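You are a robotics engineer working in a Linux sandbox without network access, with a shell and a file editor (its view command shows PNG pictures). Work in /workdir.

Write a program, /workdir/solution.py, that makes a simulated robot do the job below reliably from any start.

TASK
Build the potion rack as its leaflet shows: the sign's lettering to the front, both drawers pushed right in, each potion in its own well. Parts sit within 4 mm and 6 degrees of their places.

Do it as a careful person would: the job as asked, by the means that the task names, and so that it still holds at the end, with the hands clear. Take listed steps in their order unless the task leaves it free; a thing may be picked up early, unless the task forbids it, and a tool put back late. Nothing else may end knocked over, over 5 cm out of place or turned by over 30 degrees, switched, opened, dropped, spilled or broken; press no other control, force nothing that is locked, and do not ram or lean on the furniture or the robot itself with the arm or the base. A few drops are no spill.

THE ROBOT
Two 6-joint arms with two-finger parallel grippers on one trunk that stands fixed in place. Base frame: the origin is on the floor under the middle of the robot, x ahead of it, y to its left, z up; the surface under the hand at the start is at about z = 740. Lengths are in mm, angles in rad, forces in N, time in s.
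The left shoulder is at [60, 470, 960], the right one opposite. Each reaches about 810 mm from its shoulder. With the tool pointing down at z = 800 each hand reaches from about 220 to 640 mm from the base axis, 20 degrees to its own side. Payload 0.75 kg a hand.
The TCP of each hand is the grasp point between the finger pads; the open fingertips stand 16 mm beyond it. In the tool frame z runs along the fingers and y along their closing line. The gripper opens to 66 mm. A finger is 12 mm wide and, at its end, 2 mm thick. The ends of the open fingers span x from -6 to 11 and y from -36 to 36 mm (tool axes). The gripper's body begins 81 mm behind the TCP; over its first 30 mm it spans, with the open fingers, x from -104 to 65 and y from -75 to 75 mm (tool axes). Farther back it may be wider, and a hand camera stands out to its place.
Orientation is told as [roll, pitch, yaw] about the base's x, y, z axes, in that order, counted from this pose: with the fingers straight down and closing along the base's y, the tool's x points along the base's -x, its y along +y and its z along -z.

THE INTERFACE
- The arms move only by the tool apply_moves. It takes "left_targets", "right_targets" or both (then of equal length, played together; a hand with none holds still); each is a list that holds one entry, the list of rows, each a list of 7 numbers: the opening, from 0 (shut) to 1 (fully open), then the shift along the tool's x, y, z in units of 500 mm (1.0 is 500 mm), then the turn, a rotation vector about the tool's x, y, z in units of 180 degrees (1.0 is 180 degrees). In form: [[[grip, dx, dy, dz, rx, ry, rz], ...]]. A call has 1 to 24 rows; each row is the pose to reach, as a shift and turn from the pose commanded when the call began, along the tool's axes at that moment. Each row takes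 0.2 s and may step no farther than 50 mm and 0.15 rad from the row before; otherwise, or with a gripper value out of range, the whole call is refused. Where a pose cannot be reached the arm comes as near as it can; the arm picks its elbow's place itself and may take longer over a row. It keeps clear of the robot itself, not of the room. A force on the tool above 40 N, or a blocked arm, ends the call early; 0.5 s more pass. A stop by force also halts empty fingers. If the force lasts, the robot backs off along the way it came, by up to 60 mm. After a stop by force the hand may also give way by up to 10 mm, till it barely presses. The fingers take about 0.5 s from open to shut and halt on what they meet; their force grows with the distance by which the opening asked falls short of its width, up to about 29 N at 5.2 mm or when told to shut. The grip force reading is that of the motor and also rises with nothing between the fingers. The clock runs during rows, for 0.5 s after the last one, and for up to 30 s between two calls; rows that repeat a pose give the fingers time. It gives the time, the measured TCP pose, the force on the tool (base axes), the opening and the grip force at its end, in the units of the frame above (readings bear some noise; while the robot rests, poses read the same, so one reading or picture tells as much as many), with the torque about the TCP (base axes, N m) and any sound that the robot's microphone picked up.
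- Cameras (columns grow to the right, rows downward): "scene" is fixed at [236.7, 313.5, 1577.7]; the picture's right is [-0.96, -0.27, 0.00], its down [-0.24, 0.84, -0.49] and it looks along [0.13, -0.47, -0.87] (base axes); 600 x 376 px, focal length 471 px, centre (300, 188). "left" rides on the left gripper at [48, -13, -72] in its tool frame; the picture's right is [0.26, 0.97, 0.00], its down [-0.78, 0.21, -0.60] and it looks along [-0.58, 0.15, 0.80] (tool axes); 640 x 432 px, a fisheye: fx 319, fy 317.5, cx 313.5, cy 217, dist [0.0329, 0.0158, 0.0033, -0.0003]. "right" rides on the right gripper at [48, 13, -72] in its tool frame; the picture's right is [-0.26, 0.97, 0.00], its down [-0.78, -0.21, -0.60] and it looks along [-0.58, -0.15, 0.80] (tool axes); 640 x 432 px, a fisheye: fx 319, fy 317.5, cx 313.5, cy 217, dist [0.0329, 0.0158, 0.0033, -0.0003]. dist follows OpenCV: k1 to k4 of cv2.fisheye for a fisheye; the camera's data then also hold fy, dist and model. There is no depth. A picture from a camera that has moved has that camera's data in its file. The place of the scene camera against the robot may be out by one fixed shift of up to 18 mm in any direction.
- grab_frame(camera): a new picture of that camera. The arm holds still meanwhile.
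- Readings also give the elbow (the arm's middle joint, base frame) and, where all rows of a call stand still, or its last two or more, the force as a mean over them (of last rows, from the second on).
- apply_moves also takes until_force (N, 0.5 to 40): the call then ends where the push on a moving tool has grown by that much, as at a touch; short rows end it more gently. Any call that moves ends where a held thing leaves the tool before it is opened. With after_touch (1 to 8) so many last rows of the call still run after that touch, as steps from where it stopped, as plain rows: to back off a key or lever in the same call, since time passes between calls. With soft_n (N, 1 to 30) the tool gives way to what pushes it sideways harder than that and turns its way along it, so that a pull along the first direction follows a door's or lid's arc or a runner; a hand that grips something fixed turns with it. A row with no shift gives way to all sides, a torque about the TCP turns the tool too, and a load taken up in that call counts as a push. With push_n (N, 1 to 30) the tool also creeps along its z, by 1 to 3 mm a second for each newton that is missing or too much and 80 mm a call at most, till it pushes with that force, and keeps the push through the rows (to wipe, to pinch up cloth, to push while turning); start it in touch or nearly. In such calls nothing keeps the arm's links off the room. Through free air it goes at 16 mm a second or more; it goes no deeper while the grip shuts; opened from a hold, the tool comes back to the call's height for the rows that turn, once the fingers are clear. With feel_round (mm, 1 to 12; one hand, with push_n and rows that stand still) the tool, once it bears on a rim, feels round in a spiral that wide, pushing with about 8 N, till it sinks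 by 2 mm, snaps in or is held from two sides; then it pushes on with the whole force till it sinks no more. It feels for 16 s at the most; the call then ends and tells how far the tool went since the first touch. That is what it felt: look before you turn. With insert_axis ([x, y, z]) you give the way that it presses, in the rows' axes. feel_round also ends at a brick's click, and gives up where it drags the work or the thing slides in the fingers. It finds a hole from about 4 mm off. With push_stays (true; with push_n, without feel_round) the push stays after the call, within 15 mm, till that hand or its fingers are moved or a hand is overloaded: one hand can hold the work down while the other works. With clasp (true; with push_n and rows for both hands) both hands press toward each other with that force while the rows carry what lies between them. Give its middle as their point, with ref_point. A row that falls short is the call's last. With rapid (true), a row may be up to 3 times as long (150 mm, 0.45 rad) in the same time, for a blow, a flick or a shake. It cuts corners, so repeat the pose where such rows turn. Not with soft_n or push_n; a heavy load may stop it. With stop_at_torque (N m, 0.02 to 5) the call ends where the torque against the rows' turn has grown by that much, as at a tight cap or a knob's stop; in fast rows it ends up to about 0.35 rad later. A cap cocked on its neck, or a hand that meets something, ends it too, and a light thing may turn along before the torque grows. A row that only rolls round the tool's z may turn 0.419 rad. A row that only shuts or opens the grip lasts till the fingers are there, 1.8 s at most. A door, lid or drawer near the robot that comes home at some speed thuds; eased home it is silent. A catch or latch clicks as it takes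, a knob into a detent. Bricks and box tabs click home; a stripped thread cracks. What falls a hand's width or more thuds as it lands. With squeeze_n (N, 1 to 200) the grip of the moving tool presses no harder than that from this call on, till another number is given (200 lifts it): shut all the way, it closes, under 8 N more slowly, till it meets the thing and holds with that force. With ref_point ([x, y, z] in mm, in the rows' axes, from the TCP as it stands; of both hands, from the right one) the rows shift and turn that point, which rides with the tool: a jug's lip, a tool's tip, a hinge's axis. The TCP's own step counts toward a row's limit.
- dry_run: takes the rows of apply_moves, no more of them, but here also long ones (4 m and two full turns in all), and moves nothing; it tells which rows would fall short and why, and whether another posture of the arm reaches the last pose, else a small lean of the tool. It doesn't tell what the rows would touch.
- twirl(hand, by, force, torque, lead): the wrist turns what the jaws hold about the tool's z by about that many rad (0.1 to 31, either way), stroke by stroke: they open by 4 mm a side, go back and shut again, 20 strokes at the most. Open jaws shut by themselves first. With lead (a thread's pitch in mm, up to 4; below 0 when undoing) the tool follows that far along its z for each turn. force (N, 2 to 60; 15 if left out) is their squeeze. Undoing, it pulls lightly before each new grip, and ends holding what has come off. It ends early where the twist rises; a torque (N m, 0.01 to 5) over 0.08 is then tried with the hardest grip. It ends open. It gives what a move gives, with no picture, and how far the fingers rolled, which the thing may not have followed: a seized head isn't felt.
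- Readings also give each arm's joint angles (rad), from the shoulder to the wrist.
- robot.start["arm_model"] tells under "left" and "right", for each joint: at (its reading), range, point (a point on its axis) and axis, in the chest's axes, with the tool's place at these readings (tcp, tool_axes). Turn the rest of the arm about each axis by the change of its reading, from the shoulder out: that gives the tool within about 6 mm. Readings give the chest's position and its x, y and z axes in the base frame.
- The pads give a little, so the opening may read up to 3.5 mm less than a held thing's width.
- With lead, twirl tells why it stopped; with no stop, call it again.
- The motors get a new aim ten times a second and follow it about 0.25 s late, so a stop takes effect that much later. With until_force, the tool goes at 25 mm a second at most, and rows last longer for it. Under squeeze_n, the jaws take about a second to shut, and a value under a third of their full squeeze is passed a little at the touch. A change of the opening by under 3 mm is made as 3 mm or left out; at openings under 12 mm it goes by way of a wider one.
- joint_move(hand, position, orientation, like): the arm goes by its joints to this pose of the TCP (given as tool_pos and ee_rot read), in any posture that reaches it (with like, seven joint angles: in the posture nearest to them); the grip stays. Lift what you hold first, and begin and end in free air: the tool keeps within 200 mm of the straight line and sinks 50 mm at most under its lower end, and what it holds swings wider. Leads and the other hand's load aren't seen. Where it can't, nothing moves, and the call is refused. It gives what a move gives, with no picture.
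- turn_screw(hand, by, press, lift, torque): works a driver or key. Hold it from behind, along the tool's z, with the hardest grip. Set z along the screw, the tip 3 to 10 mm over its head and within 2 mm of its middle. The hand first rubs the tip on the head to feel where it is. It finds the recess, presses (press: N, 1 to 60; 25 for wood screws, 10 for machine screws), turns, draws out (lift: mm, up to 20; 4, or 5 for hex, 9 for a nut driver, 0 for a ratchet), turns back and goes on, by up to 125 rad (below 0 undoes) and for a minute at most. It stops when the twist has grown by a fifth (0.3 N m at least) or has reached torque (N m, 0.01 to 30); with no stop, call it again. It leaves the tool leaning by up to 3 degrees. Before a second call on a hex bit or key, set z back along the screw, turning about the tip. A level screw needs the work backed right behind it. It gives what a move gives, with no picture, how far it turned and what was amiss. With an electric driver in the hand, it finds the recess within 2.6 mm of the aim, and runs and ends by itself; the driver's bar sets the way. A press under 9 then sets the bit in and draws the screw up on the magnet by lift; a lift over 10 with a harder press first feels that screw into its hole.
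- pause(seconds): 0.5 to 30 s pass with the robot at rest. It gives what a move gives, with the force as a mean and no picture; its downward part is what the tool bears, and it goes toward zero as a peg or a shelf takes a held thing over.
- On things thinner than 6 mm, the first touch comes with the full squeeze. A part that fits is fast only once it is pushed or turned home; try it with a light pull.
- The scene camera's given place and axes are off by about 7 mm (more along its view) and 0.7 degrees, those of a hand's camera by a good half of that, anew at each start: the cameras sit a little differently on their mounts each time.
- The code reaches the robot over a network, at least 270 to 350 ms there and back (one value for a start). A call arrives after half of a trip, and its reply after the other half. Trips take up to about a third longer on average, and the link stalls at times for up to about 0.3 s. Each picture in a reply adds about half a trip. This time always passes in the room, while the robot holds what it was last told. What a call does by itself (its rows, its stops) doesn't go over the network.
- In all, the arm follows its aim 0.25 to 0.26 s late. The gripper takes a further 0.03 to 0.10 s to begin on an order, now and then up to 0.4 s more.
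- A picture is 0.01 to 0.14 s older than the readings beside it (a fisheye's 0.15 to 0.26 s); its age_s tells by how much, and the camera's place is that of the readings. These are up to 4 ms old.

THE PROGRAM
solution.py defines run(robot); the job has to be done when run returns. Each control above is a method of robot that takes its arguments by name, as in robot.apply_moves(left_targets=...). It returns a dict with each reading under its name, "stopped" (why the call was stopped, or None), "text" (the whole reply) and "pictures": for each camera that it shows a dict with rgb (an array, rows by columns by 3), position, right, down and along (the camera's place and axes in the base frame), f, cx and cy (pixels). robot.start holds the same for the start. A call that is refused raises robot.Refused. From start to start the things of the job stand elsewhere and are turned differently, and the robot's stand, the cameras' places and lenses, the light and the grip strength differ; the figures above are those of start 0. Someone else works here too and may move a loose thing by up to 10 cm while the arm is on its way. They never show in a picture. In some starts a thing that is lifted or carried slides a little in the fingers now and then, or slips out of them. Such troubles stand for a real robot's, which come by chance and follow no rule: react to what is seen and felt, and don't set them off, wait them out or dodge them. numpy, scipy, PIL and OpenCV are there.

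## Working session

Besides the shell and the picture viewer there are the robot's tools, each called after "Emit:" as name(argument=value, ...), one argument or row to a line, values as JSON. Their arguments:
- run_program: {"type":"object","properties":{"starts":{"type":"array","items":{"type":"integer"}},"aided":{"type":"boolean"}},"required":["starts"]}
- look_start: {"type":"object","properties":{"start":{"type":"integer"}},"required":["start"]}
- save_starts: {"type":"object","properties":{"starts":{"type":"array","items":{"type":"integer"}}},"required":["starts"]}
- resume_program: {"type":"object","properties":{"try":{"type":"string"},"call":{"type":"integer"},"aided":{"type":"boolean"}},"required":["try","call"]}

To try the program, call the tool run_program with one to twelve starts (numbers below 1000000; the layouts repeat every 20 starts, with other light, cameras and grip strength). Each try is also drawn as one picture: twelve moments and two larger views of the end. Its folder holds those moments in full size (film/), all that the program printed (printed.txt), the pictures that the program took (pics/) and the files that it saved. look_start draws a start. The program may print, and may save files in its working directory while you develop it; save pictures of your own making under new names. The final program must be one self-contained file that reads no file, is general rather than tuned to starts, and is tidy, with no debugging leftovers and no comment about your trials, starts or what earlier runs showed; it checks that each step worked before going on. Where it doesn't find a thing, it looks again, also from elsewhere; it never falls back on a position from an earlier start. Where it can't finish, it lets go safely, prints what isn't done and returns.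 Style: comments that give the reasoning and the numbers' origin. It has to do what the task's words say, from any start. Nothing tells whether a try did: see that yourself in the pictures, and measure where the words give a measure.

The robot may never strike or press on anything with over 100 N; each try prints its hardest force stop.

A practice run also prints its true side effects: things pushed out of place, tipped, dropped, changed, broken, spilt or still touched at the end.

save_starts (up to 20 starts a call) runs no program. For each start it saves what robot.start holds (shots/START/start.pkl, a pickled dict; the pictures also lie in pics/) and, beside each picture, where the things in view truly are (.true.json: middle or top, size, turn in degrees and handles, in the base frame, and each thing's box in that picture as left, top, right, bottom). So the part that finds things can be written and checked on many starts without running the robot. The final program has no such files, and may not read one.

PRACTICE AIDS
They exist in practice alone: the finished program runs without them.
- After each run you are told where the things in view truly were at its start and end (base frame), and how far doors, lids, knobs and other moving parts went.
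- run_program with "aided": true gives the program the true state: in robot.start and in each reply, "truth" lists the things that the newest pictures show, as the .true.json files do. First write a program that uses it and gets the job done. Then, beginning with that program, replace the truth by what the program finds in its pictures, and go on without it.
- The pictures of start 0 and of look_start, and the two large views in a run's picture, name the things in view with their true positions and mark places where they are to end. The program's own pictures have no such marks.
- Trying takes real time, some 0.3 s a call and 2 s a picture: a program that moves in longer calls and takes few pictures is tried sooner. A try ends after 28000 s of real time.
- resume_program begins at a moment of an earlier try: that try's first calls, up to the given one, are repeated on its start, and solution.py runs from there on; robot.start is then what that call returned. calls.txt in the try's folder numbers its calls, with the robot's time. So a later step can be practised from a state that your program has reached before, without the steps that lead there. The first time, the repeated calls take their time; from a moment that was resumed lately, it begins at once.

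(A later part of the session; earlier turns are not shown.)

Emit:
run_program(
  starts=[320,322,324,326,329,338,334,337],
  aided=true,
)

```text
start 320: the program ran to its end; ended at 1036 s after 519 calls; force stops 0; side effects: none; picture: runs/038_start320/film.png
truly, at the start (base frame, mm): stepped side middle [518.0, 126.0, 831.0], turned 0.0 degrees; bottle tread middle [378.0, 95.0, 756.0], turned -90.0 degrees; herb drawer middle [422.0, -301.0, 766.0], turned -80.0 degrees; stepped side middle [458.0, 114.0, 831.0], turned -180.0 degrees; bottle tread middle [277.0, 18.0, 756.0], turned -89.0 degrees; herb drawer middle [422.0, -398.0, 766.0], turned -105.0 degrees; drawer divider middle [488.0, 18.0, 773.0], turned -90.0 degrees; potions sign middle [521.0, -352.0, 769.0], turned -90.0 degrees; red potion middle [328.0, -377.0, 774.0], turned -90.0 degrees; yellow potion middle [320.0, -258.0, 774.0], turned 61.0 degrees; blue potion middle [299.0, -449.0, 774.0], turned -69.0 degrees; green potion middle [289.0, -310.0, 774.0], turned -13.0 degrees; potion rack plinth middle [428.0, -130.0, 764.0], turned -90.0 degrees; potion rack board middle [403.0, -130.0, 750.0], turned -90.0 degrees; potion rack leaflet middle [720.0, -145.0, 873.0], turned -96.0 degrees
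truly, at the end (base frame, mm): stepped side middle [435.0, -196.0, 837.0], turned -90.0 degrees; bottle tread middle [443.0, -130.0, 854.0], turned -90.0 degrees; herb drawer middle [408.0, -98.0, 786.0], turned -90.0 degrees; stepped side middle [434.0, -64.0, 837.0], turned -90.0 degrees; bottle tread middle [399.0, -130.0, 812.0], turned -90.0 degrees; herb drawer middle [409.0, -163.0, 786.0], turned -90.0 degrees; drawer divider middle [416.0, -130.0, 780.0], turned -90.0 degrees; potions sign middle [478.0, -130.0, 919.0], turned -90.0 degrees; red potion middle [399.0, -103.0, 835.0], turned 75.0 degrees; yellow potion middle [399.0, -159.0, 835.0], turned 138.0 degrees; blue potion middle [443.0, -102.0, 877.0], turned 123.0 degrees; green potion middle [443.0, -159.0, 877.0], turned 134.0 degrees; tea towel middle [548.0, -603.0, 760.0], its own corners [[542.0, -735.0, 741.0], [608.0, -621.0, 742.0], [491.0, -498.0, 741.0], [521.0, -687.0, 759.0]], 23% lying open
[189] the tread isn't where it was
[517] the rack is built
[519] real 843 s

start 322: the program ran to its end; ended at 1070 s after 542 calls; force stops 0; side effects: none; picture: runs/038_start322/film.png
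truly, at the start (base frame, mm): stepped side middle [568.0, 126.0, 831.0], turned 0.0 degrees; bottle tread middle [428.0, 95.0, 756.0], turned -90.0 degrees; herb drawer middle [472.0, -301.0, 766.0], turned -80.0 degrees; stepped side middle [508.0, 114.0, 831.0], turned -180.0 degrees; bottle tread middle [351.0, 36.0, 756.0], turned 93.0 degrees; herb drawer middle [472.0, -398.0, 766.0], turned -105.0 degrees; drawer divider middle [538.0, 18.0, 773.0], turned -90.0 degrees; potions sign middle [571.0, -352.0, 769.0], turned -90.0 degrees; red potion middle [378.0, -377.0, 774.0], turned -90.0 degrees; yellow potion middle [378.0, -265.0, 774.0], turned -90.0 degrees; blue potion middle [340.0, -444.0, 774.0], turned -166.0 degrees; green potion middle [353.0, -321.0, 774.0], turned -90.0 degrees; potion rack plinth middle [478.0, -130.0, 764.0], turned -90.0 degrees; potion rack board middle [453.0, -130.0, 750.0], turned -90.0 degrees
truly, at the end (base frame, mm): stepped side middle [483.0, -65.0, 837.0], turned -90.0 degrees; bottle tread middle [492.0, -131.0, 854.0], turned -90.0 degrees; herb drawer middle [457.0, -99.0, 786.0], turned -90.0 degrees; stepped side middle [484.0, -197.0, 837.0], turned -90.0 degrees; bottle tread middle [448.0, -131.0, 812.0], turned 90.0 degrees; herb drawer middle [458.0, -164.0, 786.0], turned -90.0 degrees; drawer divider middle [465.0, -131.0, 780.0], turned -90.0 degrees; potions sign middle [527.0, -131.0, 919.0], turned -90.0 degrees; red potion middle [448.0, -103.0, 835.0], turned 79.0 degrees; yellow potion middle [449.0, -160.0, 835.0], turned 20.0 degrees; blue potion middle [492.0, -103.0, 877.0], turned 28.0 degrees; green potion middle [493.0, -159.0, 877.0], turned 10.0 degrees; tea towel middle [598.0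, -603.0, 760.0], its own corners [[591.0, -736.0, 741.0], [657.0, -621.0, 742.0], [541.0, -498.0, 741.0], [570.0, -688.0, 759.0]], 23% lying open
[235] the right arm has stopped in row 5 (right hand): the held thing left the tool; the commanded pose is now the measured one
[236] the tread has slipped out
[480] the red potion has slid in the fingers
[540] the rack is built
[542] real 819 s

start 324: the program ran to its end; ended at 1120 s after 559 calls; force stops 0; side effects: none; picture: runs/038_start324/film.png
truly, at the start (base frame, mm): stepped side middle [568.0, 326.0, 831.0], turned 0.0 degrees; bottle tread middle [428.0, 295.0, 756.0], turned -90.0 degrees; herb drawer middle [472.0, -101.0, 766.0], turned -80.0 degrees; stepped side middle [508.0, 314.0, 831.0], turned -180.0 degrees; bottle tread middle [327.0, 231.0, 756.0], turned -112.0 degrees; herb drawer middle [472.0, -198.0, 766.0], turned -105.0 degrees; drawer divider middle [538.0, 218.0, 773.0], turned -90.0 degrees; potions sign middle [571.0, -152.0, 769.0], turned -90.0 degrees; red potion middle [378.0, -177.0, 774.0], turned -90.0 degrees; yellow potion middle [371.0, -81.0, 774.0], turned -24.0 degrees; blue potion middle [353.0, -233.0, 774.0], turned -90.0 degrees; green potion middle [334.0, -124.0, 774.0], turned -76.0 degrees; potion rack plinth middle [478.0, 70.0, 764.0], turned -90.0 degrees; potion rack board middle [453.0, 70.0, 750.0], turned -90.0 degrees; potion rack leaflet middle [734.0, -14.0, 873.0], turned -90.0 degrees
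truly, at the end (base frame, mm): stepped side middle [485.0, 135.0, 837.0], turned -90.0 degrees; bottle tread middle [450.0, 69.0, 812.0], turned -90.0 degrees; herb drawer middle [459.0, 36.0, 786.0], turned -90.0 degrees; stepped side middle [485.0, 3.0, 837.0], turned -90.0 degrees; bottle tread middle [494.0, 69.0, 854.0], turned 90.0 degrees; herb drawer middle [459.0, 101.0, 786.0], turned -90.0 degrees; drawer divider middle [467.0, 69.0, 780.0], turned -90.0 degrees; potions sign middle [529.0, 69.0, 919.0], turned -90.0 degrees; red potion middle [450.0, 96.0, 835.0], turned 159.0 degrees; yellow potion middle [450.0, 40.0, 835.0], turned 68.0 degrees; blue potion middle [494.0, 96.0, 877.0], turned 171.0 degrees; green potion middle [494.0, 40.0, 877.0], turned -66.0 degrees; tea towel middle [598.0, -403.0, 760.0], its own corners [[591.0, -536.0, 741.0], [657.0, -421.0, 742.0], [541.0, -298.0, 741.0], [570.0, -488.0, 759.0]], 23% lying open
[319] the left arm has stopped in row 15 (left hand): the held thing left the tool; the commanded pose is now the measured one
[320] the drawer has slipped out
[361] the drawer has slid in the fingers
[556] the rack is built
[559] real 890 s

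start 326: the program ran to its end; ended at 1197 s after 593 calls; force stops 0; side effects: none; picture: runs/038_start326/film.png
truly, at the start (base frame, mm): stepped side middle [618.0, 276.0, 831.0], turned 0.0 degrees; bottle tread middle [478.0, 245.0, 756.0], turned -90.0 degrees; herb drawer middle [522.0, -151.0, 766.0], turned -80.0 degrees; stepped side middle [558.0, 264.0, 831.0], turned -180.0 degrees; bottle tread middle [397.0, 217.0, 756.0], turned 98.0 degrees; herb drawer middle [522.0, -248.0, 766.0], turned -105.0 degrees; drawer divider middle [588.0, 168.0, 773.0], turned -90.0 degrees; potions sign middle [621.0, -202.0, 769.0], turned -90.0 degrees; red potion middle [428.0, -227.0, 774.0], turned -90.0 degrees; yellow potion middle [411.0, -115.0, 774.0], turned 18.0 degrees; blue potion middle [418.0, -268.0, 774.0], turned -179.0 degrees; green potion middle [403.0, -171.0, 774.0], turned -90.0 degrees; potion rack board middle [503.0, 20.0, 750.0], turned -90.0 degrees; potion rack plinth middle [528.0, 20.0, 764.0], turned -90.0 degrees
truly, at the end (base frame, mm): stepped side middle [534.0, -46.0, 837.0], turned -90.0 degrees; bottle tread middle [499.0, 19.0, 812.0], turned -90.0 degrees; herb drawer middle [508.0, -13.0, 786.0], turned -90.0 degrees; stepped side middle [534.0, 86.0, 837.0], turned -90.0 degrees; bottle tread middle [543.0, 19.0, 854.0], turned -90.0 degrees; herb drawer middle [508.0, 52.0, 786.0], turned -90.0 degrees; drawer divider middle [515.0, 19.0, 780.0], turned -90.0 degrees; potions sign middle [578.0, 20.0, 919.0], turned -90.0 degrees; red potion middle [499.0, 47.0, 835.0], turned 161.0 degrees; yellow potion middle [499.0, -9.0, 835.0], turned 47.0 degrees; blue potion middle [543.0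, 48.0, 877.0], turned 92.0 degrees; green potion middle [542.0, -8.0, 877.0], turned -90.0 degrees; tea towel middle [648.0, -453.0, 760.0], its own corners [[641.0, -586.0, 741.0], [707.0, -471.0, 742.0], [591.0, -348.0, 741.0], [620.0, -538.0, 759.0]], 23% lying open
[308] the drawer isn't where it was
[328] the right arm doesn't reach
[337] the drawer isn't where it was
[412] the drawer has slid in the fingers
[592] the rack is built
[593] real 905 s

start 329: the program ran to its end; ended at 433 s after 114 calls; force stops 0; side effects: none; picture: runs/038_start329/film.png
truly, at the start (base frame, mm): stepped side middle [568.0, 326.0, 831.0], turned 0.0 degrees; bottle tread middle [422.0, 339.0, 756.0], turned 101.0 degrees; herb drawer middle [468.0, -84.0, 766.0], turned 97.0 degrees; stepped side middle [508.0, 314.0, 831.0], turned -180.0 degrees; bottle tread middle [324.0, 251.0, 756.0], turned 79.0 degrees; herb drawer middle [472.0, -198.0, 766.0], turned -105.0 degrees; drawer divider middle [538.0, 218.0, 773.0], turned -90.0 degrees; potions sign middle [571.0, -152.0, 769.0], turned -90.0 degrees; red potion middle [378.0, -177.0, 774.0], turned -90.0 degrees; yellow potion middle [392.0, -80.0, 774.0], turned -134.0 degrees; blue potion middle [353.0, -233.0, 774.0], turned -90.0 degrees; green potion middle [353.0, -121.0, 774.0], turned -90.0 degrees; potion rack plinth middle [478.0, 70.0, 764.0], turned -90.0 degrees; potion rack board middle [453.0, 70.0, 750.0], turned -90.0 degrees; potion rack leaflet middle [728.0, 136.0, 873.0], turned -87.0 degrees
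truly, at the end (base frame, mm): stepped side middle [612.0, 377.0, 762.0], turned -88.0 degrees; bottle tread middle [421.0, 339.0, 756.0], turned 101.0 degrees; herb drawer middle [468.0, -84.0, 766.0], turned 97.0 degrees; stepped side middle [484.0, 4.0, 837.0], turned -90.0 degrees; bottle tread middle [323.0, 251.0, 756.0], turned 79.0 degrees; herb drawer middle [472.0, -198.0, 766.0], turned -105.0 degrees; drawer divider middle [537.0, 219.0, 773.0], turned -90.0 degrees; potions sign middle [571.0, -151.0, 769.0], turned -90.0 degrees; red potion middle [378.0, -177.0, 774.0], turned -90.0 degrees; yellow potion middle [392.0, -80.0, 774.0], turned -134.0 degrees; blue potion middle [353.0, -233.0, 774.0], turned -90.0 degrees; green potion middle [353.0, -121.0, 774.0], turned -90.0 degrees; tea towel middle [598.0, -403.0, 760.0], its own corners [[591.0, -535.0, 741.0], [657.0, -421.0, 742.0], [541.0, -298.0, 741.0], [571.0, -487.0, 759.0]], 23% lying open
[59] the left arm has stopped in row 7 (left hand): the held thing left the tool; the commanded pose is now the measured one
[60] the side has slipped out
[88] no hand can get at the side
[96] no hand can get at the side
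[104] no hand can get at the side
[112] giving up: no hand can get at the side
[112] not in place: left side
[112] not in place: divider
[112] not in place: lower tread
[112] not in place: upper tread
[112] not in place: sign
[112] not in place: left drawer
[112] not in place: right drawer
[112] not in place: blue potion
[112] not in place: green potion
[112] not in place: red potion
[112] not in place: yellow potion
[114] real 529 s

start 338: the program ran to its end; ended at 1128 s after 581 calls; force stops 0; side effects: none; picture: runs/038_start338/film.png
truly, at the start (base frame, mm): stepped side middle [568.0, 126.0, 831.0], turned 0.0 degrees; bottle tread middle [428.0, 95.0, 756.0], turned -90.0 degrees; herb drawer middle [472.0, -301.0, 766.0], turned -80.0 degrees; stepped side middle [508.0, 114.0, 831.0], turned -180.0 degrees; bottle tread middle [343.0, -93.0, 756.0], turned 88.0 degrees; herb drawer middle [472.0, -398.0, 766.0], turned -105.0 degrees; drawer divider middle [538.0, 18.0, 773.0], turned -90.0 degrees; potions sign middle [571.0, -352.0, 769.0], turned -90.0 degrees; red potion middle [378.0, -377.0, 774.0], turned -90.0 degrees; yellow potion middle [378.0, -265.0, 774.0], turned -90.0 degrees; blue potion middle [377.0, -440.0, 774.0], turned 86.0 degrees; green potion middle [363.0, -317.0, 774.0], turned -157.0 degrees; potion rack plinth middle [478.0, -130.0, 764.0], turned -90.0 degrees; potion rack board middle [453.0, -130.0, 750.0], turned -90.0 degrees; potion rack leaflet middle [755.0, -86.0, 873.0], turned -83.0 degrees
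truly, at the end (base frame, mm): stepped side middle [484.0, -65.0, 837.0], turned -90.0 degrees; bottle tread middle [493.0, -131.0, 854.0], turned -90.0 degrees; herb drawer middle [458.0, -164.0, 786.0], turned -90.0 degrees; stepped side middle [484.0, -197.0, 837.0], turned -90.0 degrees; bottle tread middle [449.0, -131.0, 812.0], turned 90.0 degrees; herb drawer middle [458.0, -98.0, 786.0], turned -90.0 degrees; drawer divider middle [465.0, -131.0, 780.0], turned 90.0 degrees; potions sign middle [528.0, -130.0, 919.0], turned -90.0 degrees; red potion middle [449.0, -104.0, 835.0], turned 77.0 degrees; yellow potion middle [449.0, -159.0, 835.0], turned 111.0 degrees; blue potion middle [493.0, -103.0, 877.0], turned -35.0 degrees; green potion middle [493.0, -159.0, 877.0], turned -52.0 degrees; tea towel middle [598.0, -603.0, 760.0], its own corners [[591.0, -736.0, 741.0], [657.0, -621.0, 742.0], [541.0, -498.0, 741.0], [570.0, -688.0, 759.0]], 23% lying open
[580] the rack is built
[581] real 874 s

start 334: the program ran to its end; ended at 994 s after 517 calls; force stops 0; side effects: none; picture: runs/038_start334/film.png
truly, at the start (base frame, mm): stepped side middle [568.0, 176.0, 831.0], turned 0.0 degrees; bottle tread middle [428.0, 145.0, 756.0], turned -90.0 degrees; herb drawer middle [472.0, -251.0, 766.0], turned -80.0 degrees; stepped side middle [508.0, 164.0, 831.0], turned -180.0 degrees; bottle tread middle [315.0, 65.0, 756.0], turned -104.0 degrees; herb drawer middle [472.0, -348.0, 766.0], turned -105.0 degrees; drawer divider middle [538.0, 68.0, 773.0], turned -90.0 degrees; potions sign middle [571.0, -302.0, 769.0], turned -90.0 degrees; red potion middle [396.0, -316.0, 774.0], turned 97.0 degrees; yellow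 potion middle [395.0, -209.0, 774.0], turned -94.0 degrees; blue potion middle [372.0, -403.0, 774.0], turned -118.0 degrees; green potion middle [355.0, -260.0, 774.0], turned 77.0 degrees; potion rack plinth middle [478.0, -80.0, 764.0], turned -90.0 degrees; potion rack board middle [453.0, -80.0, 750.0], turned -90.0 degrees
truly, at the end (base frame, mm): stepped side middle [484.0, -146.0, 837.0], turned -90.0 degrees; bottle tread middle [493.0, -81.0, 854.0], turned -90.0 degrees; herb drawer middle [458.0, -113.0, 786.0], turned -90.0 degrees; stepped side middle [484.0, -14.0, 837.0], turned -90.0 degrees; bottle tread middle [449.0, -80.0, 812.0], turned -90.0 degrees; herb drawer middle [458.0, -48.0, 786.0], turned -90.0 degrees; drawer divider middle [466.0, -80.0, 780.0], turned 90.0 degrees; potions sign middle [528.0, -80.0, 919.0], turned -90.0 degrees; red potion middle [449.0, -53.0, 835.0], turned -109.0 degrees; yellow potion middle [449.0, -108.0, 835.0], turned 130.0 degrees; blue potion middle [493.0, -53.0, 877.0], turned 12.0 degrees; green potion middle [494.0, -108.0, 877.0], turned 162.0 degrees; tea towel middle [598.0, -553.0, 760.0], its own corners [[591.0, -686.0, 741.0], [657.0, -571.0, 742.0], [541.0, -448.0, 741.0], [570.0, -638.0, 759.0]], 23% lying open
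[515] the rack is built
[517] real 803 s

start 337: the program ran to its end; ended at 930 s after 486 calls; force stops 0; side effects: none; picture: runs/038_start337/film.png
truly, at the start (base frame, mm): stepped side middle [518.0, 226.0, 831.0], turned 0.0 degrees; bottle tread middle [378.0, 195.0, 756.0], turned -90.0 degrees; herb drawer middle [422.0, -201.0, 766.0], turned -80.0 degrees; stepped side middle [458.0, 214.0, 831.0], turned -180.0 degrees; bottle tread middle [300.0, 195.0, 756.0], turned -90.0 degrees; herb drawer middle [410.0, -319.0, 766.0], turned 37.0 degrees; drawer divider middle [488.0, 118.0, 773.0], turned -90.0 degrees; potions sign middle [521.0, -252.0, 769.0], turned -90.0 degrees; red potion middle [328.0, -277.0, 774.0], turned -90.0 degrees; yellow potion middle [328.0, -165.0, 774.0], turned -90.0 degrees; blue potion middle [307.0, -348.0, 774.0], turned 12.0 degrees; green potion middle [303.0, -221.0, 774.0], turned -90.0 degrees; potion rack plinth middle [428.0, -30.0, 764.0], turned -90.0 degrees; potion rack board middle [403.0, -30.0, 750.0], turned -90.0 degrees; potion rack leaflet middle [723.0, 13.0, 873.0], turned -84.0 degrees
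truly, at the end (base frame, mm): stepped side middle [435.0, -97.0, 837.0], turned -90.0 degrees; bottle tread middle [444.0, -31.0, 854.0], turned 90.0 degrees; herb drawer middle [409.0, -63.0, 786.0], turned -90.0 degrees; stepped side middle [435.0, 35.0, 837.0], turned -90.0 degrees; bottle tread middle [399.0, -31.0, 812.0], turned 90.0 degrees; herb drawer middle [408.0, 2.0, 786.0], turned -90.0 degrees; drawer divider middle [416.0, -30.0, 780.0], turned -90.0 degrees; potions sign middle [479.0, -31.0, 919.0], turned -90.0 degrees; red potion middle [399.0, -3.0, 835.0], turned 67.0 degrees; yellow potion middle [399.0, -59.0, 835.0], turned -26.0 degrees; blue potion middle [444.0, -2.0, 877.0], turned -103.0 degrees; green potion middle [444.0, -59.0, 877.0], turned 31.0 degrees; tea towel middle [548.0, -503.0, 760.0], its own corners [[541.0, -636.0, 741.0], [607.0, -521.0, 742.0], [491.0, -398.0, 741.0], [520.0, -588.0, 759.0]], 23% lying open
[484] the rack is built
[486] real 722 s
```

```bash
cd /workdir; sed -n '25,200p' runs/038_start329/log.txt | cut -c1-170; ls runs/038_start329 | head -50 | tr '\n' ' '
```

```text
   look26 l marks=212,1.00 hand[-0.1  0.  -0.   0.   0.  -0. ] side=54,0.86 w=6.7 slid[1.9 4.3] at[  8.7 -62.9  29.8   2.8  -7.2   0. ] err[0.4 0.2 0.1]
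      lean30 cmd[ 4.   1.8 14.   3.  -7.8  0. ] now[ 2.2  0.8  7.5  3.5 -7.7 -0.4] F[-1.5  2.8  1.2] depth 6.5
    sweep (array([-0., -1., -0.]), 3, np.float64(7.0)) [ 2.2  0.8  7.5  3.5 -7.7 -0.4]
      lean31 cmd[ 4.  -0.2  7.5  3.  -7.8  0. ] now[ 2.9 -0.   3.1  3.9 -7.8 -0.2] F[-4.6  7.6  5.1] depth 10.9
      lean32 cmd[ 4.  -0.2  3.1  3.  -7.8  0. ] now[ 3.  -0.1  3.   3.8 -7.8 -0.1] F[-2.5  6.1  7. ] depth 11.0
   look33 l marks=129,1.00 hand[ 0.2  0.1 -0.2 -0.   0.1  0.1] side=32,0.87 w=7.0 slid[1.9 4.9] at[  8.  -66.1  13.3   4.   -7.1  -0.3] err[0.9 0.2 0.5]
      lean34 cmd[ 0.8  0.2  7.   4.  -7.1 -0.3] now[ 1.3  1.   3.1  4.2 -6.8 -0.2] F[ 5.6 -6.4 -4.4] depth 10.9
      lean35 cmd[-0.7  0.2  7.   4.  -7.1 -0.3] now[ 1.2  1.7  3.8  4.2 -7.   0. ] F[ 6.7 -7.4 -5.7] depth 10.2
      lean36 cmd[-2.2  0.2  7.   4.  -7.1 -0.3] now[ 1.   2.   4.3  4.  -7.1  0. ] F[ 8.3 -8.9 -5.4] depth 9.7
      lean37 cmd[-2.2  0.2  7.   0.   0.   0. ] now[-0.5  1.5  6.4  0.3  0.2  0.2] F[ 4.3 -5.  -3.3] depth 7.6
      lean38 cmd[-2.2  0.2  7.   0.   0.   0. ] now[-0.5  1.6  2.5  0.2  0.3 -0. ] F[0.6 0.4 1.8] depth 11.5
      lean39 cmd[0. 0. 0. 0. 0. 0.] now[ 0.5  0.8 -0.1  0.5  0.  -0.3] F[-4.7  6.4  8.5] depth 14.1
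   look40 l marks=134,0.99 hand[-0.6 -0.8  0.5 -0.1  0.  -0.1] side=26,0.91 w=6.7 slid[1.8 4.4] at[  7.5 -66.2   6.3   0.4  -0.4  -0. ] err[-0.   0.3  0.3]
      lean41 cmd[ 1.5 -0.1  0.1  0.4 -0.4 -0. ] now[ 1.9 -1.   0.2  0.4 -0.2  0. ] F[-5.5  7.1  5.7] depth 13.8
    seating right side -> True [ 1.9 -1.   0.2  0.4 -0.2  0. ]
   look44 l marks=209,0.99 hand[ 0.2  0.8 -0.5  0.1 -0.   0.1] side=59,0.97 at[  6.  -66.1   6.    0.2   0.5   0.3] err[ 0.7 -0.4 -0. ]
== checkpoint 44
   look46 l marks=232,1.00 hand[ 0.1  0.9  0.2  0.1 -0.   0. ]
   refit side 2 views 209,0.98 moved[ 0.3 -0.1 -0.1 -0.1 -0.1 -0. ] err[ 1.  -0.4 -0.1] 1s
   sits right side True [ 0.5 -0.5 -0.1 -0.   0.3 -0. ]
[46] settle_in right side [ 0.5 -0.5 -0.1 -0.   0.3 -0. ]
== checkpoint 46
[46] pick_up side L 0.5 p[-22  0 38] z[ 0  3 -10] cam[ 0 10 3] str567
   look48 l marks=54,1.00 hand[-0.5  0.8 -0.7  0.4  0.2 -0. ] side=64,0.91 at[ 90.2 256.9  -0.2  -0.1   0.1  89.9] err[ 0.2  1.  -0.2]
   look52 l marks=34,1.00 hand[-0.1 -0.2  0.3 -0.1 -0.1 -0.1] side=70,0.87 at[ 90.2 257.   -0.2   0.    0.1  90. ] err[ 0.3  1.  -0.2]
   look58 l marks=14,1.00 hand[-0.   0.4 -0.  -0.  -0.  -0. ] side=40,0.79 w=7.0 slid[1.1 0.7] at[ 87.2 257.2  31.9  -0.3  -0.   90.2] err[-0.1  0.5 -0.1]
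[58] seat left side L 0.8 p[-22  0 38] z[ 3 -0 -10] cam[10 -0 3] str488 pivot[-36.   0.   0.] entry[ 4.   1.8 14.   3.  -7.8  0. ]
   STOPPED 59 stopped in row 7 (left hand): the held thing left the tool; the commanded pose is now the measured one
[59] !! the left arm has stopped in row 7 (left hand): the held thing left the tool; the commanded pose is now the measured one
== checkpoint 59
[60] !! the side has slipped out
[60] find_missing ['side']
   look63 l marks=136,0.87 hand[-0.7 -0.5  0.2  0.  -0.2  0. ]
   look65 l marks=80,0.75 hand[-0.  -0.7 -0.9  0.2 -0.1  0.1]
   seek side (True, 170) True [ 83.8 279.4  20.4  74.2  78.   67.7] err[-0.2 -0.9  2.1] 8s
   look67 l marks=40,0.53 hand[-0.5 -0.2  0.1  0.   0.1  0. ]
   look70 l marks=199,0.85 hand[-1.2  1.   0.3  0.3  0.1  0.1]
   seek side (True, 35) True [ 84.8 279.9  19.2  74.   77.7  67.5] err[ 0.8 -0.7  1.4] 19s
[70] awkward_pickup side
[70] drag_clear side
   look72 l marks=137,0.95 hand[-0.3  0.7 -0.8  0.1  0.2  0.1] side=157,0.90 at[ 85.3 280.   18.3  73.8  77.7  67.6] err[ 1.4 -0.4  0.6]
== checkpoint 80
[80] find_missing ['side']
   look82 l marks=196,0.95 hand[ 0.1 -0.2 -0.5 -0.  -0.1 -0. ]
   look84 l marks=70,0.73 hand[-0.4 -0.1 -0.2  0.1 -0.1  0. ]
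   seek side (True, 170) True [ 53.2 302.9  13.7  54.3  79.2  57.7] err[ 0.1  0.1 -0. ] 8s
   look86 l marks=38,0.55 hand[-0.7 -0.2  0.   0.  -0.1 -0. ]
   look88 l marks=264,0.86 hand[-0.4  1.  -1.2  0.1  0.  -0. ]
   seek side (True, 35) True [ 53.4 302.9  13.7  53.9  79.2  57.6] err[0.3 0.2 0.1] 19s
[88] awkward_pickup side
[88] drag_clear side
[88] !! no hand can get at the side
== checkpoint 88
[88] find_missing ['side']
   look90 l marks=76,0.75 hand[-0.6 -0.5  1.8  0.  -0.1 -0. ]
   look92 l marks=55,0.67 hand[ 0.6 -0.2 -4.   0.5 -0.2  0.3]
   seek side (True, 170) True [ 55.2 302.6  10.2  54.8  78.7  58. ] err[ 2.1 -0.5 -3.4] 9s
   look94 l marks=40,0.52 hand[-1.2 -0.2  1.9 -0.2  0.1 -0.1]
   look96 l marks=253,0.85 hand[-0.2  1.6 -2.   0.1  0.1 -0. ]
   seek side (True, 35) True [ 53.5 302.5  13.9  53.8  79.2  57.4] err[ 0.4 -0.2  0.3] 22s
[96] awkward_pickup side
[96] drag_clear side
[96] !! no hand can get at the side
== checkpoint 96
[96] find_missing ['side']
   look98 l marks=77,0.73 hand[-0.4 -0.7  0.7  0.  -0.1 -0.1]
   look100 l marks=56,0.68 hand[-0.3 -0.1 -1.3  0.  -0.1  0. ]
   seek side (True, 170) True [ 54.7 302.8  12.2  54.6  79.   57.9] err[ 1.6 -0.1 -1.6] 16s
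   look102 l marks=40,0.57 hand[-0.5 -0.3  0.6 -0.  -0.  -0.1]
   look104 l marks=258,0.86 hand[-0.3  1.4 -1.8  0.1  0.1  0. ]
   seek side (True, 35) True [ 53.7 302.9  13.9  54.   79.2  57.6] err[0.5 0.1 0.2] 44s
[104] awkward_pickup side
[104] drag_clear side
[104] !! no hand can get at the side
== checkpoint 104
[104] find_missing ['side']
   look106 l marks=80,0.77 hand[-0.3 -0.6  1.2  0.1 -0.   0. ]
   look108 l marks=55,0.64 hand[-0.3 -0.4 -1.6  0.1  0.   0. ]
   seek side (True, 170) True [ 53.2 302.1  14.3  54.1  79.4  57.5] err[ 0.1 -0.6  0.4] 9s
   look110 l marks=38,0.55 hand[-0.9  0.3  1.3 -0.2  0.1 -0.2]
   look112 l marks=265,0.86 hand[-0.6  0.8 -1.   0.   0.1 -0. ]
   seek side (True, 35) True [ 53.3 302.5  13.8  53.9  79.3  57.5] err[ 0.2 -0.2  0.1] 39s
[112] awkward_pickup side
[112] drag_clear side
[112] !! giving up: no hand can get at the side
[112] !! not in place: left side
[112] !! not in place: divider
[112] !! not in place: lower tread
[112] !! not in place: upper tread
[112] !! not in place: sign
[112] !! not in place: left drawer
[112] !! not in place: right drawer
[112] !! not in place: blue potion
[112] !! not in place: green potion
[112] !! not in place: red potion
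[112] !! not in place: yellow potion
[114] !! real 529 s
calls.txt film film.png fit0000.jpg fit0005.jpg fit0008.jpg fit0012.jpg fit0014.jpg fit0019.jpg fit0024.jpg fit0026.jpg fit0033.jpg fit0040.jpg fit0044.jpg fit0046.jpg fit0048.jpg fit0052.jpg fit0058.jpg fit0063.jpg fit0065.jpg fit0067.jpg fit0070.jpg fit0072.jpg fit0082.jpg fit0084.jpg fit0086.jpg fit0088.jpg fit0090.jpg fit0092.jpg fit0094.jpg fit0096.jpg fit0098.jpg fit0100.jpg fit0102.jpg fit0104.jpg fit0106.jpg fit0108.jpg fit0110.jpg fit0112.jpg log.txt pics printed.txt snap19.pkl snap24.pkl snap26.pkl snap33.pkl snap40.pkl snap58.pkl solution.py state104.pkl 
```

View /workdir/runs/038_start329/film.png

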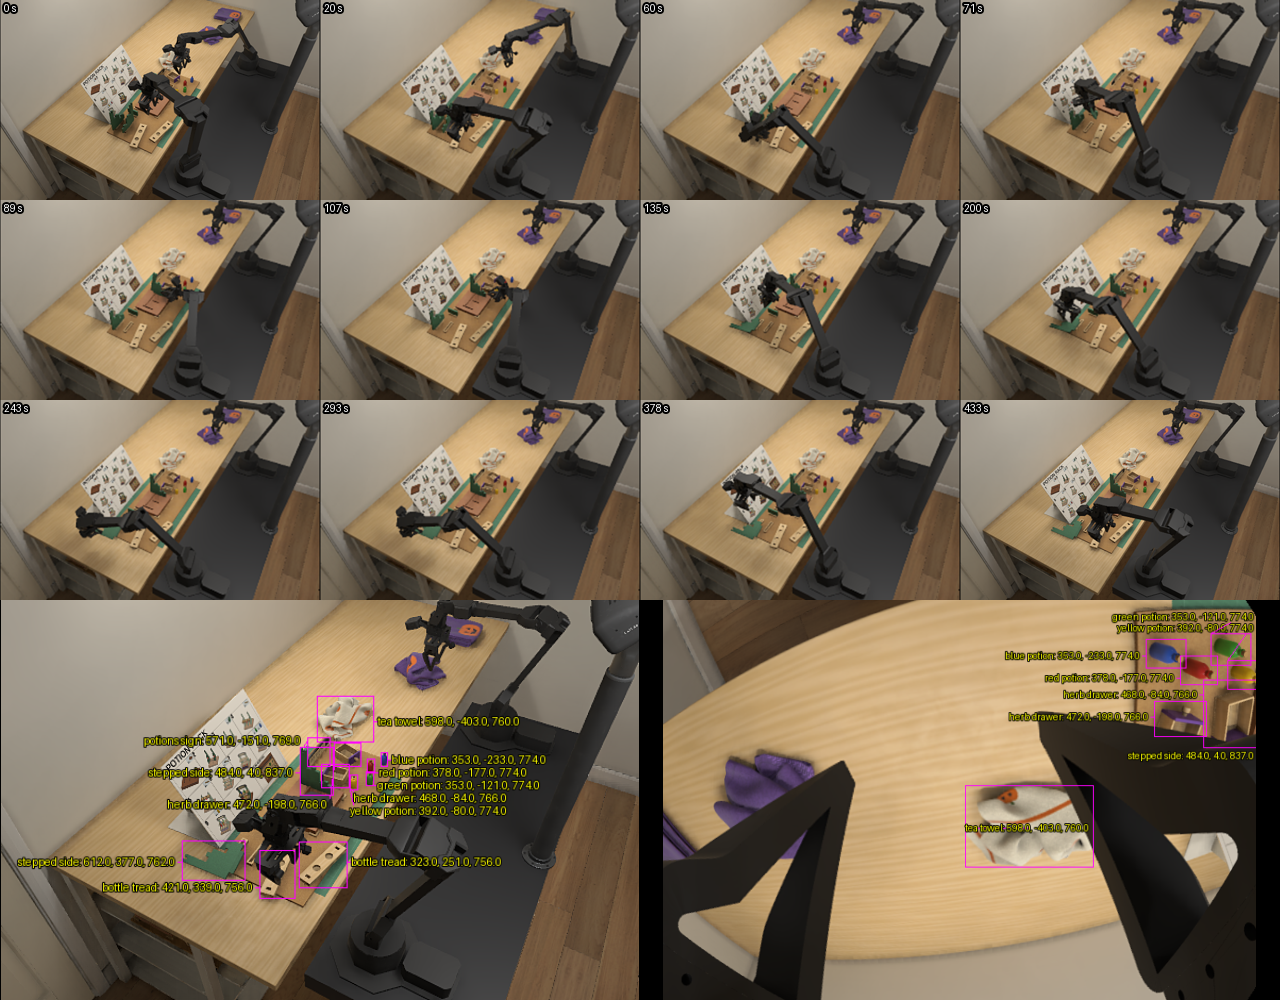

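```bash
cd /workdir && ./py tools/mont.py tmp/m.jpg 2 0.9 1 runs/038_start329/fit0070.jpg runs/038_start329/fit0072.jpg runs/038_start329/fit0086.jpg runs/038_start329/fit0088.jpg; grep -n "def side_solids" -A22 src/b_shapes.py; grep -n "^RAILS" -A3 src/b_shapes.py; cat tmp/drag.py | head -40; ls runs/038_start329/*.pkl | tr '\n' ' '
```

```text
147:def side_solids():
148-    """The tab, two steps and the post, then the treads' two pegs and the prongs of the sign's fork."""
149-    outline = (((-36, 34), (0, 14)), ((-56, -12), (14, 50)), ((-12, 32), (14, 92)), ((32, 56), (14, 152)),
150-               ((-42, -28), (50, 62)), ((2, 16), (92, 104)), ((32, 40.6), (152, 164)), ((47.4, 56), (152, 164)))
151-    return [box(x, about(0, PLATE), z, "green") for x, z in outline]
152-
153-
154-def divider_solids():
155-    return [box((-22, 22), about(0, PLATE), (0, 14), "green"), box((-35, 35), about(0, PLATE), (14, 49), "green")]
156-
157-
158-def tread_solids():
159-    top, bottom = (14, 14 + PATCH), (-PATCH, 0)
160-    return [box((-21, 21), (-83, 83), (0, 14), "wood"),
161-            *(box(about(0, 14 + PLAY), about(y, PLATE + PLAY), z, "hole")
162-              for y in (-SIDE_Y, SIDE_Y) for z in (top, bottom)),
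163-            *(lathe([(11.8, z) for z in top], "well", (0, y), 12) for y in (-WELL_Y, WELL_Y))]
164-
165-
166-def sign_solids():
167-    """The top is half an ellipse. Two notches straddle the sides' posts."""
168-    angles = np.linspace(0, np.pi, 11)
169-    outline = [(88, 8), *zip(88 * np.cos(angles), 25.5 + 14.5 * np.sin(angles)), (-88, 8)]
197:RAILS = (("side", 30, 244, 90, 80), ("side", 90, 256, 90, 80), ("divider", 60, 148, 0, 52), ("sign", 93, -222, 0, 180))
198-
199-
200-def board_solids():
from cases import *
import time
for name in sys.argv[1:] or CASES:
    b,parts,pl=case(name)
    for p in parts:
        if p.parent: continue
        t=time.time();arm,tool,drag=plan_drag(b,p)
        print(name,p.name,'mid',apply(inv(b.plinth.pose)@p.pose,p.shape.middle).round(),arm and (arm.name,drag.round(),tool[:3,2].round(2),apply(inv(b.plinth.pose)@tool,FINGERTIPS).round()),'%.0fs'%(time.time()-t))
runs/038_start329/snap19.pkl runs/038_start329/snap24.pkl runs/038_start329/snap26.pkl runs/038_start329/snap33.pkl runs/038_start329/snap40.pkl runs/038_start329/snap58.pkl runs/038_start329/state104.pkl runs/038_start329/state44.pkl runs/038_start329/state46.pkl runs/038_start329/state59.pkl runs/038_start329/state8.pkl runs/038_start329/state80.pkl runs/038_start329/state88.pkl runs/038_start329/state96.pkl 
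```

View /workdir/tmp/m.jpg

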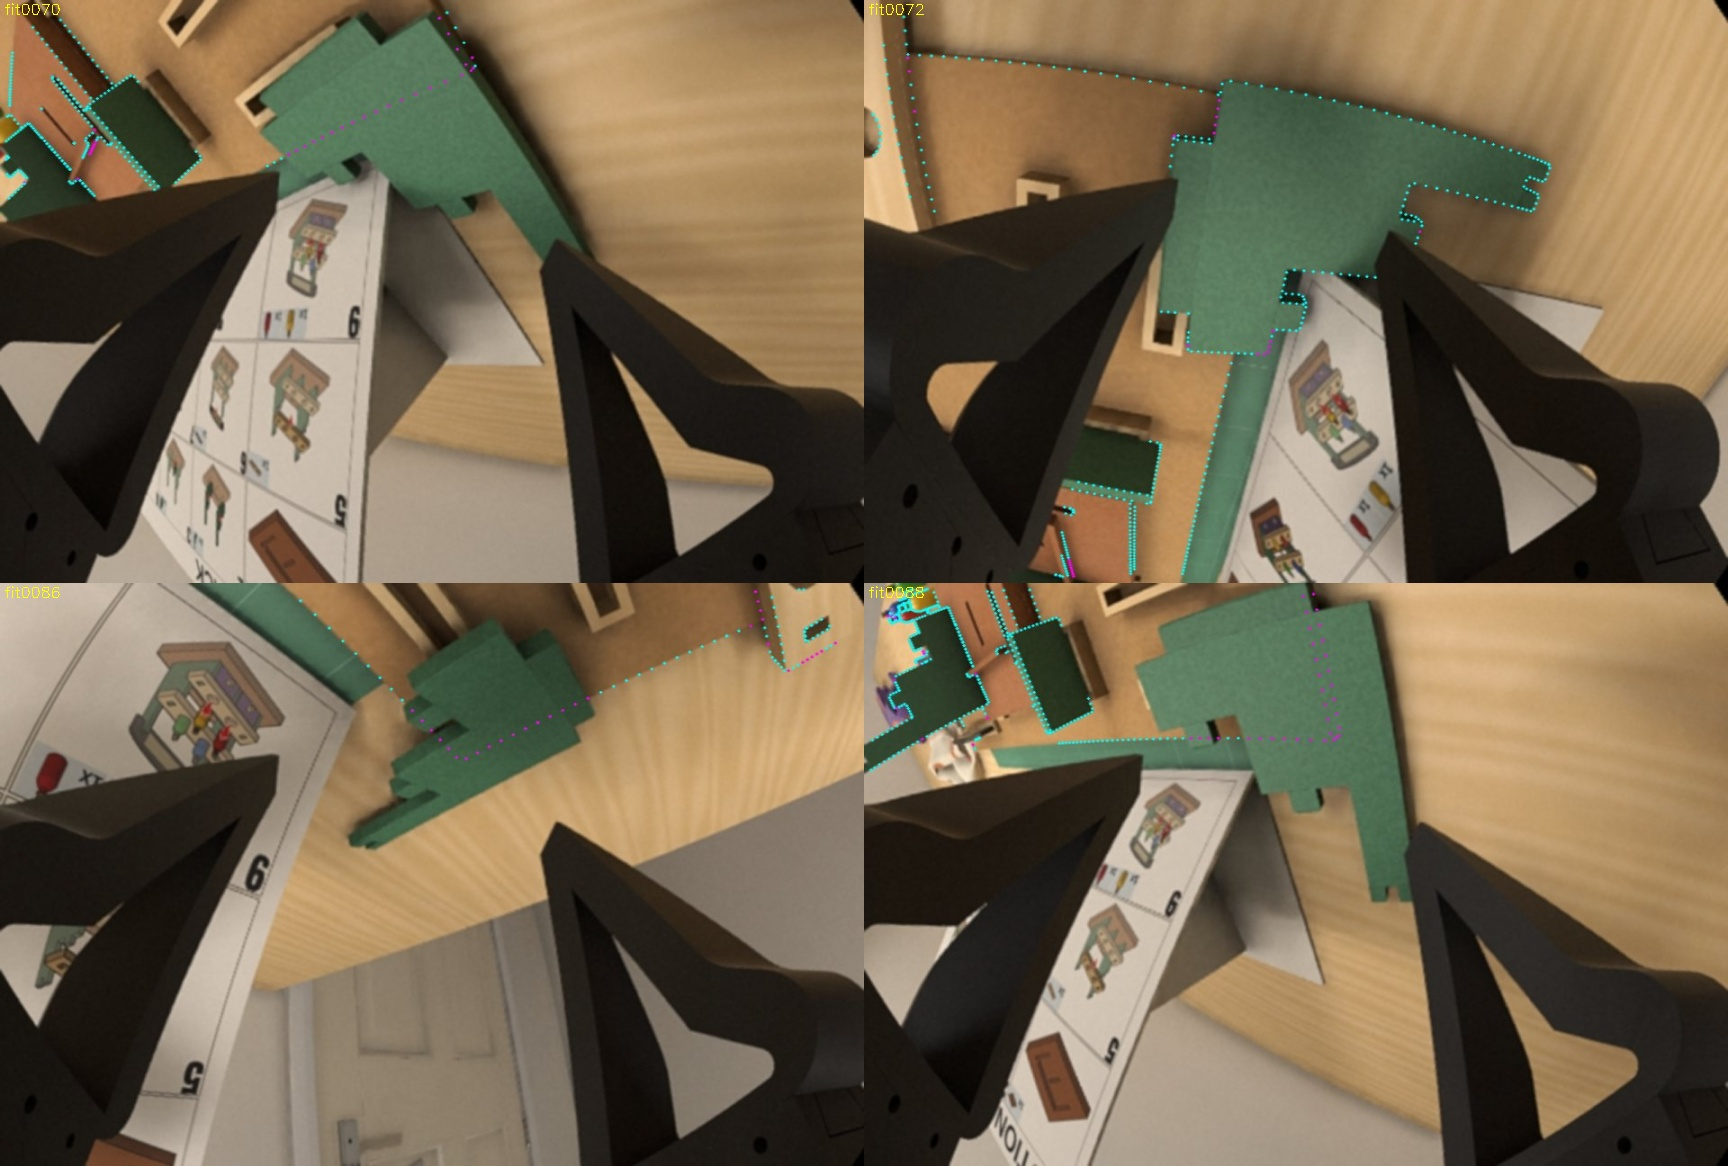

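```bash
cd /workdir && cat tmp/cases.py tmp/awk.py; for r in runs/0{29,30,33,37,38}_*; do grep -H "slipped out" $r/printed.txt | sed 's/runs\///; s/\/printed.txt//'; done; ls -d runs/0{29,30,33,37,38}_* | wc -l; grep -n "^RESTS" -B3 -A5 src/j_find.py; grep -n "def \|^class " src/j_find.py src/b_shapes.py | cut -c1-150
```

```text
from replay import *
CASES={'div3':('031_start3',235,'divider','divider'),'side6':('031_start6',57,'side','left side'),'side9':('031_start9',32,'side','left side'),
'sign15':('032_start15',260,'sign','sign'),'sign18':('032_start18',307,'sign','sign'),'yel4':('032_start4',566,'yellow potion','yellow potion')}
def case(name):
    run,call,pn,title=CASES[name];run='runs/'+run
    cs=calls(run,'state','pkl');n=min([c for c in cs if c>=call] or [max(cs)])
    b=load(f'{run}/state{n}.pkl')[0]
    if name=='div3':
        a=b.arms[0];p=a.held;a.held=None;p.lay(b.plinth.pose@from_twist(np.r_[47.5,109,3.3,np.array([-66.5,-1.6,1.1])*DEG]),.5,.5)
    steps=leaflet_steps(b.plinth);places={p.title:p for s in steps for p in s}
    for p in b.parts:
        if p.place: p.place=places[p.place.title];p.place.part=p
    for a in b.arms:
        if a.held: print('note: holds',a.held.name)
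    parts=[p for p in b.parts if p.name==pn and not p.place]
    return b,parts,places[title]
if __name__=='__main__':
  for name in CASES:
    b,parts,pl=case(name)
    for p in parts:
        print(name,p.name,'mid',apply(inv(b.plinth.pose)@p.pose,p.shape.middle),'abs',apply(p.pose,p.shape.middle),'axes',(inv(b.plinth.pose)@p.pose)[:3,:3].T.round(1).tolist())
        res=collections.Counter()
        for arm in b.arms:
            for g in grasps_of(p.name):
                for twin in symmetries_of(p.name):
                    T=p.pose@twin@g.tool
                    if T[2,2]>0.1: continue
                    f=posture_flaw(arm,np.array([T@shift(z=-k) for k in (0,25,60)]+[shift(z=35)@T])).max()
                    sh=hand_shape(arm.kinematics.hand_sign,g.wide)
                    gs={o.name:min(gap(sh,T@shift(z=-k),o.shape,o.pose) for k in (0,25,60)) for o in b.obstacles(p)}
                    w=min(gs,key=gs.get)
                    res[arm.name[0],'reach' if f<np.inf else '-', 'clear' if gs[w]>1 else f'near {w}' if gs[w]>-3 else 'hit']+=1
        print('   ',dict(res))
CASES['tread18']=('035_start18',230,'tread','upper tread')
from cases import *
import time
for name in CASES:
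    b,parts,pl=case(name)
    for p in parts:
        t=time.time();u=pickups(b,p,p.pose);t1=time.time()
        h=awkward_pickup(b,p)
        print(name,p.name,'usual',len(u),'%.0fs'%(t1-t),'awk',None if h is None else (h.arm.name,round(h.flaw,1),h.grasp.pinch.round(),h.grasp.width,(to_twist(h.skew)[3:]/DEG).round(),(p.pose@h.twin@h.grasp.tool@h.skew)[:3,2].round(2)),'%.0fs'%(time.time()-t1),flush=True)
029_start200:[567] the red potion has slipped out
029_start203:[200] the tread has slipped out
029_start205:[148] the tread has slipped out
029_start206:[163] the tread has slipped out
029_start207:[102] the divider has slipped out
029_start217:[250] the drawer has slipped out
030_start207:[193] the tread has slipped out
030_start207:[214] the tread has slipped out
033_start302:[198] the tread has slipped out
033_start319:[235] the tread has slipped out
038_start322:[236] the tread has slipped out
038_start324:[320] the drawer has slipped out
038_start329:[60] the side has slipped out
42
5-# ----------------------------------------------------------------------------
6-
7-# The turns that put a part on each of its six sides. One that has fallen among others may rest on any of them.
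8:RESTS = [np.eye(4), turn(EX, 90), turn(EX, -90), turn(EY, 90), turn(EY, -90), turn(EY, 180)]
9-BEARINGS = unit(RANDOM.normal(size=(400, 3)))
10-
11-
12-@functools.lru_cache(None)
13-def skin_of(name):
src/j_find.py:13:def skin_of(name):
src/j_find.py:28:def within(area, points):
src/j_find.py:32:def density(tone, mean, deviation):
src/j_find.py:37:class Clues:
src/j_find.py:44:    def __init__(self, view, known):
src/j_find.py:59:    def explain(self, bodies):
src/j_find.py:65:    def promising_rays(self, name, area, count):
src/j_find.py:73:    def rate(self, name, axes, origins):
src/j_find.py:87:class Search:
src/j_find.py:93:    def __init__(self, views, board, things):
src/j_find.py:106:    def _poses(self, name, rests, guesses, perched):
src/j_find.py:108:        def cells(points):
src/j_find.py:121:    def _first_guesses(self, name, area, rests, lean, perched, clues, count=1000):
src/j_find.py:134:    def _rate(self, name, area, rests, guesses, perched):
src/j_find.py:139:    def suggestions(self, name, area, rests, lean, perched):
src/j_find.py:160:    def _clashes(self, name, where):
src/j_find.py:168:    def find(self, part, poses):
src/j_find.py:191:def alike(name, a, b):
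src/j_find.py:197:def guess_plinth(view):
src/j_find.py:219:def see_plinth(arm, view):
src/b_shapes.py:34:def box(x, y, z, material):
src/b_shapes.py:40:def about(middle, width):
src/b_shapes.py:44:def lathe(profile, material, at=(0, 0), corners=20):
src/b_shapes.py:51:def moved(where, solid):
src/b_shapes.py:55:class Shape:
src/b_shapes.py:61:    def __init__(self, solids, rough=(), spacing=3.0):
src/b_shapes.py:95:    def _set_edges(self, edges):
src/b_shapes.py:101:    def _showing(self, owners):
src/b_shapes.py:110:    def gaps(self, points):
src/b_shapes.py:114:    def cast(self, origin, rays):
src/b_shapes.py:138:def plinth_solids():
src/b_shapes.py:147:def side_solids():
src/b_shapes.py:154:def divider_solids():
src/b_shapes.py:158:def tread_solids():
src/b_shapes.py:166:def sign_solids():
src/b_shapes.py:176:def drawer_solids():
src/b_shapes.py:188:def potion_solids(name):
src/b_shapes.py:200:def board_solids():
src/b_shapes.py:210:def unexplored_solids():
src/b_shapes.py:215:def ground_solids():
src/b_shapes.py:219:def surroundings_solids():
src/b_shapes.py:226:def stand_solids():
src/b_shapes.py:235:def finger_solids(side):
src/b_shapes.py:237:    def ring(x, y, z):
src/b_shapes.py:246:def palm_solids(hand_sign):
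```

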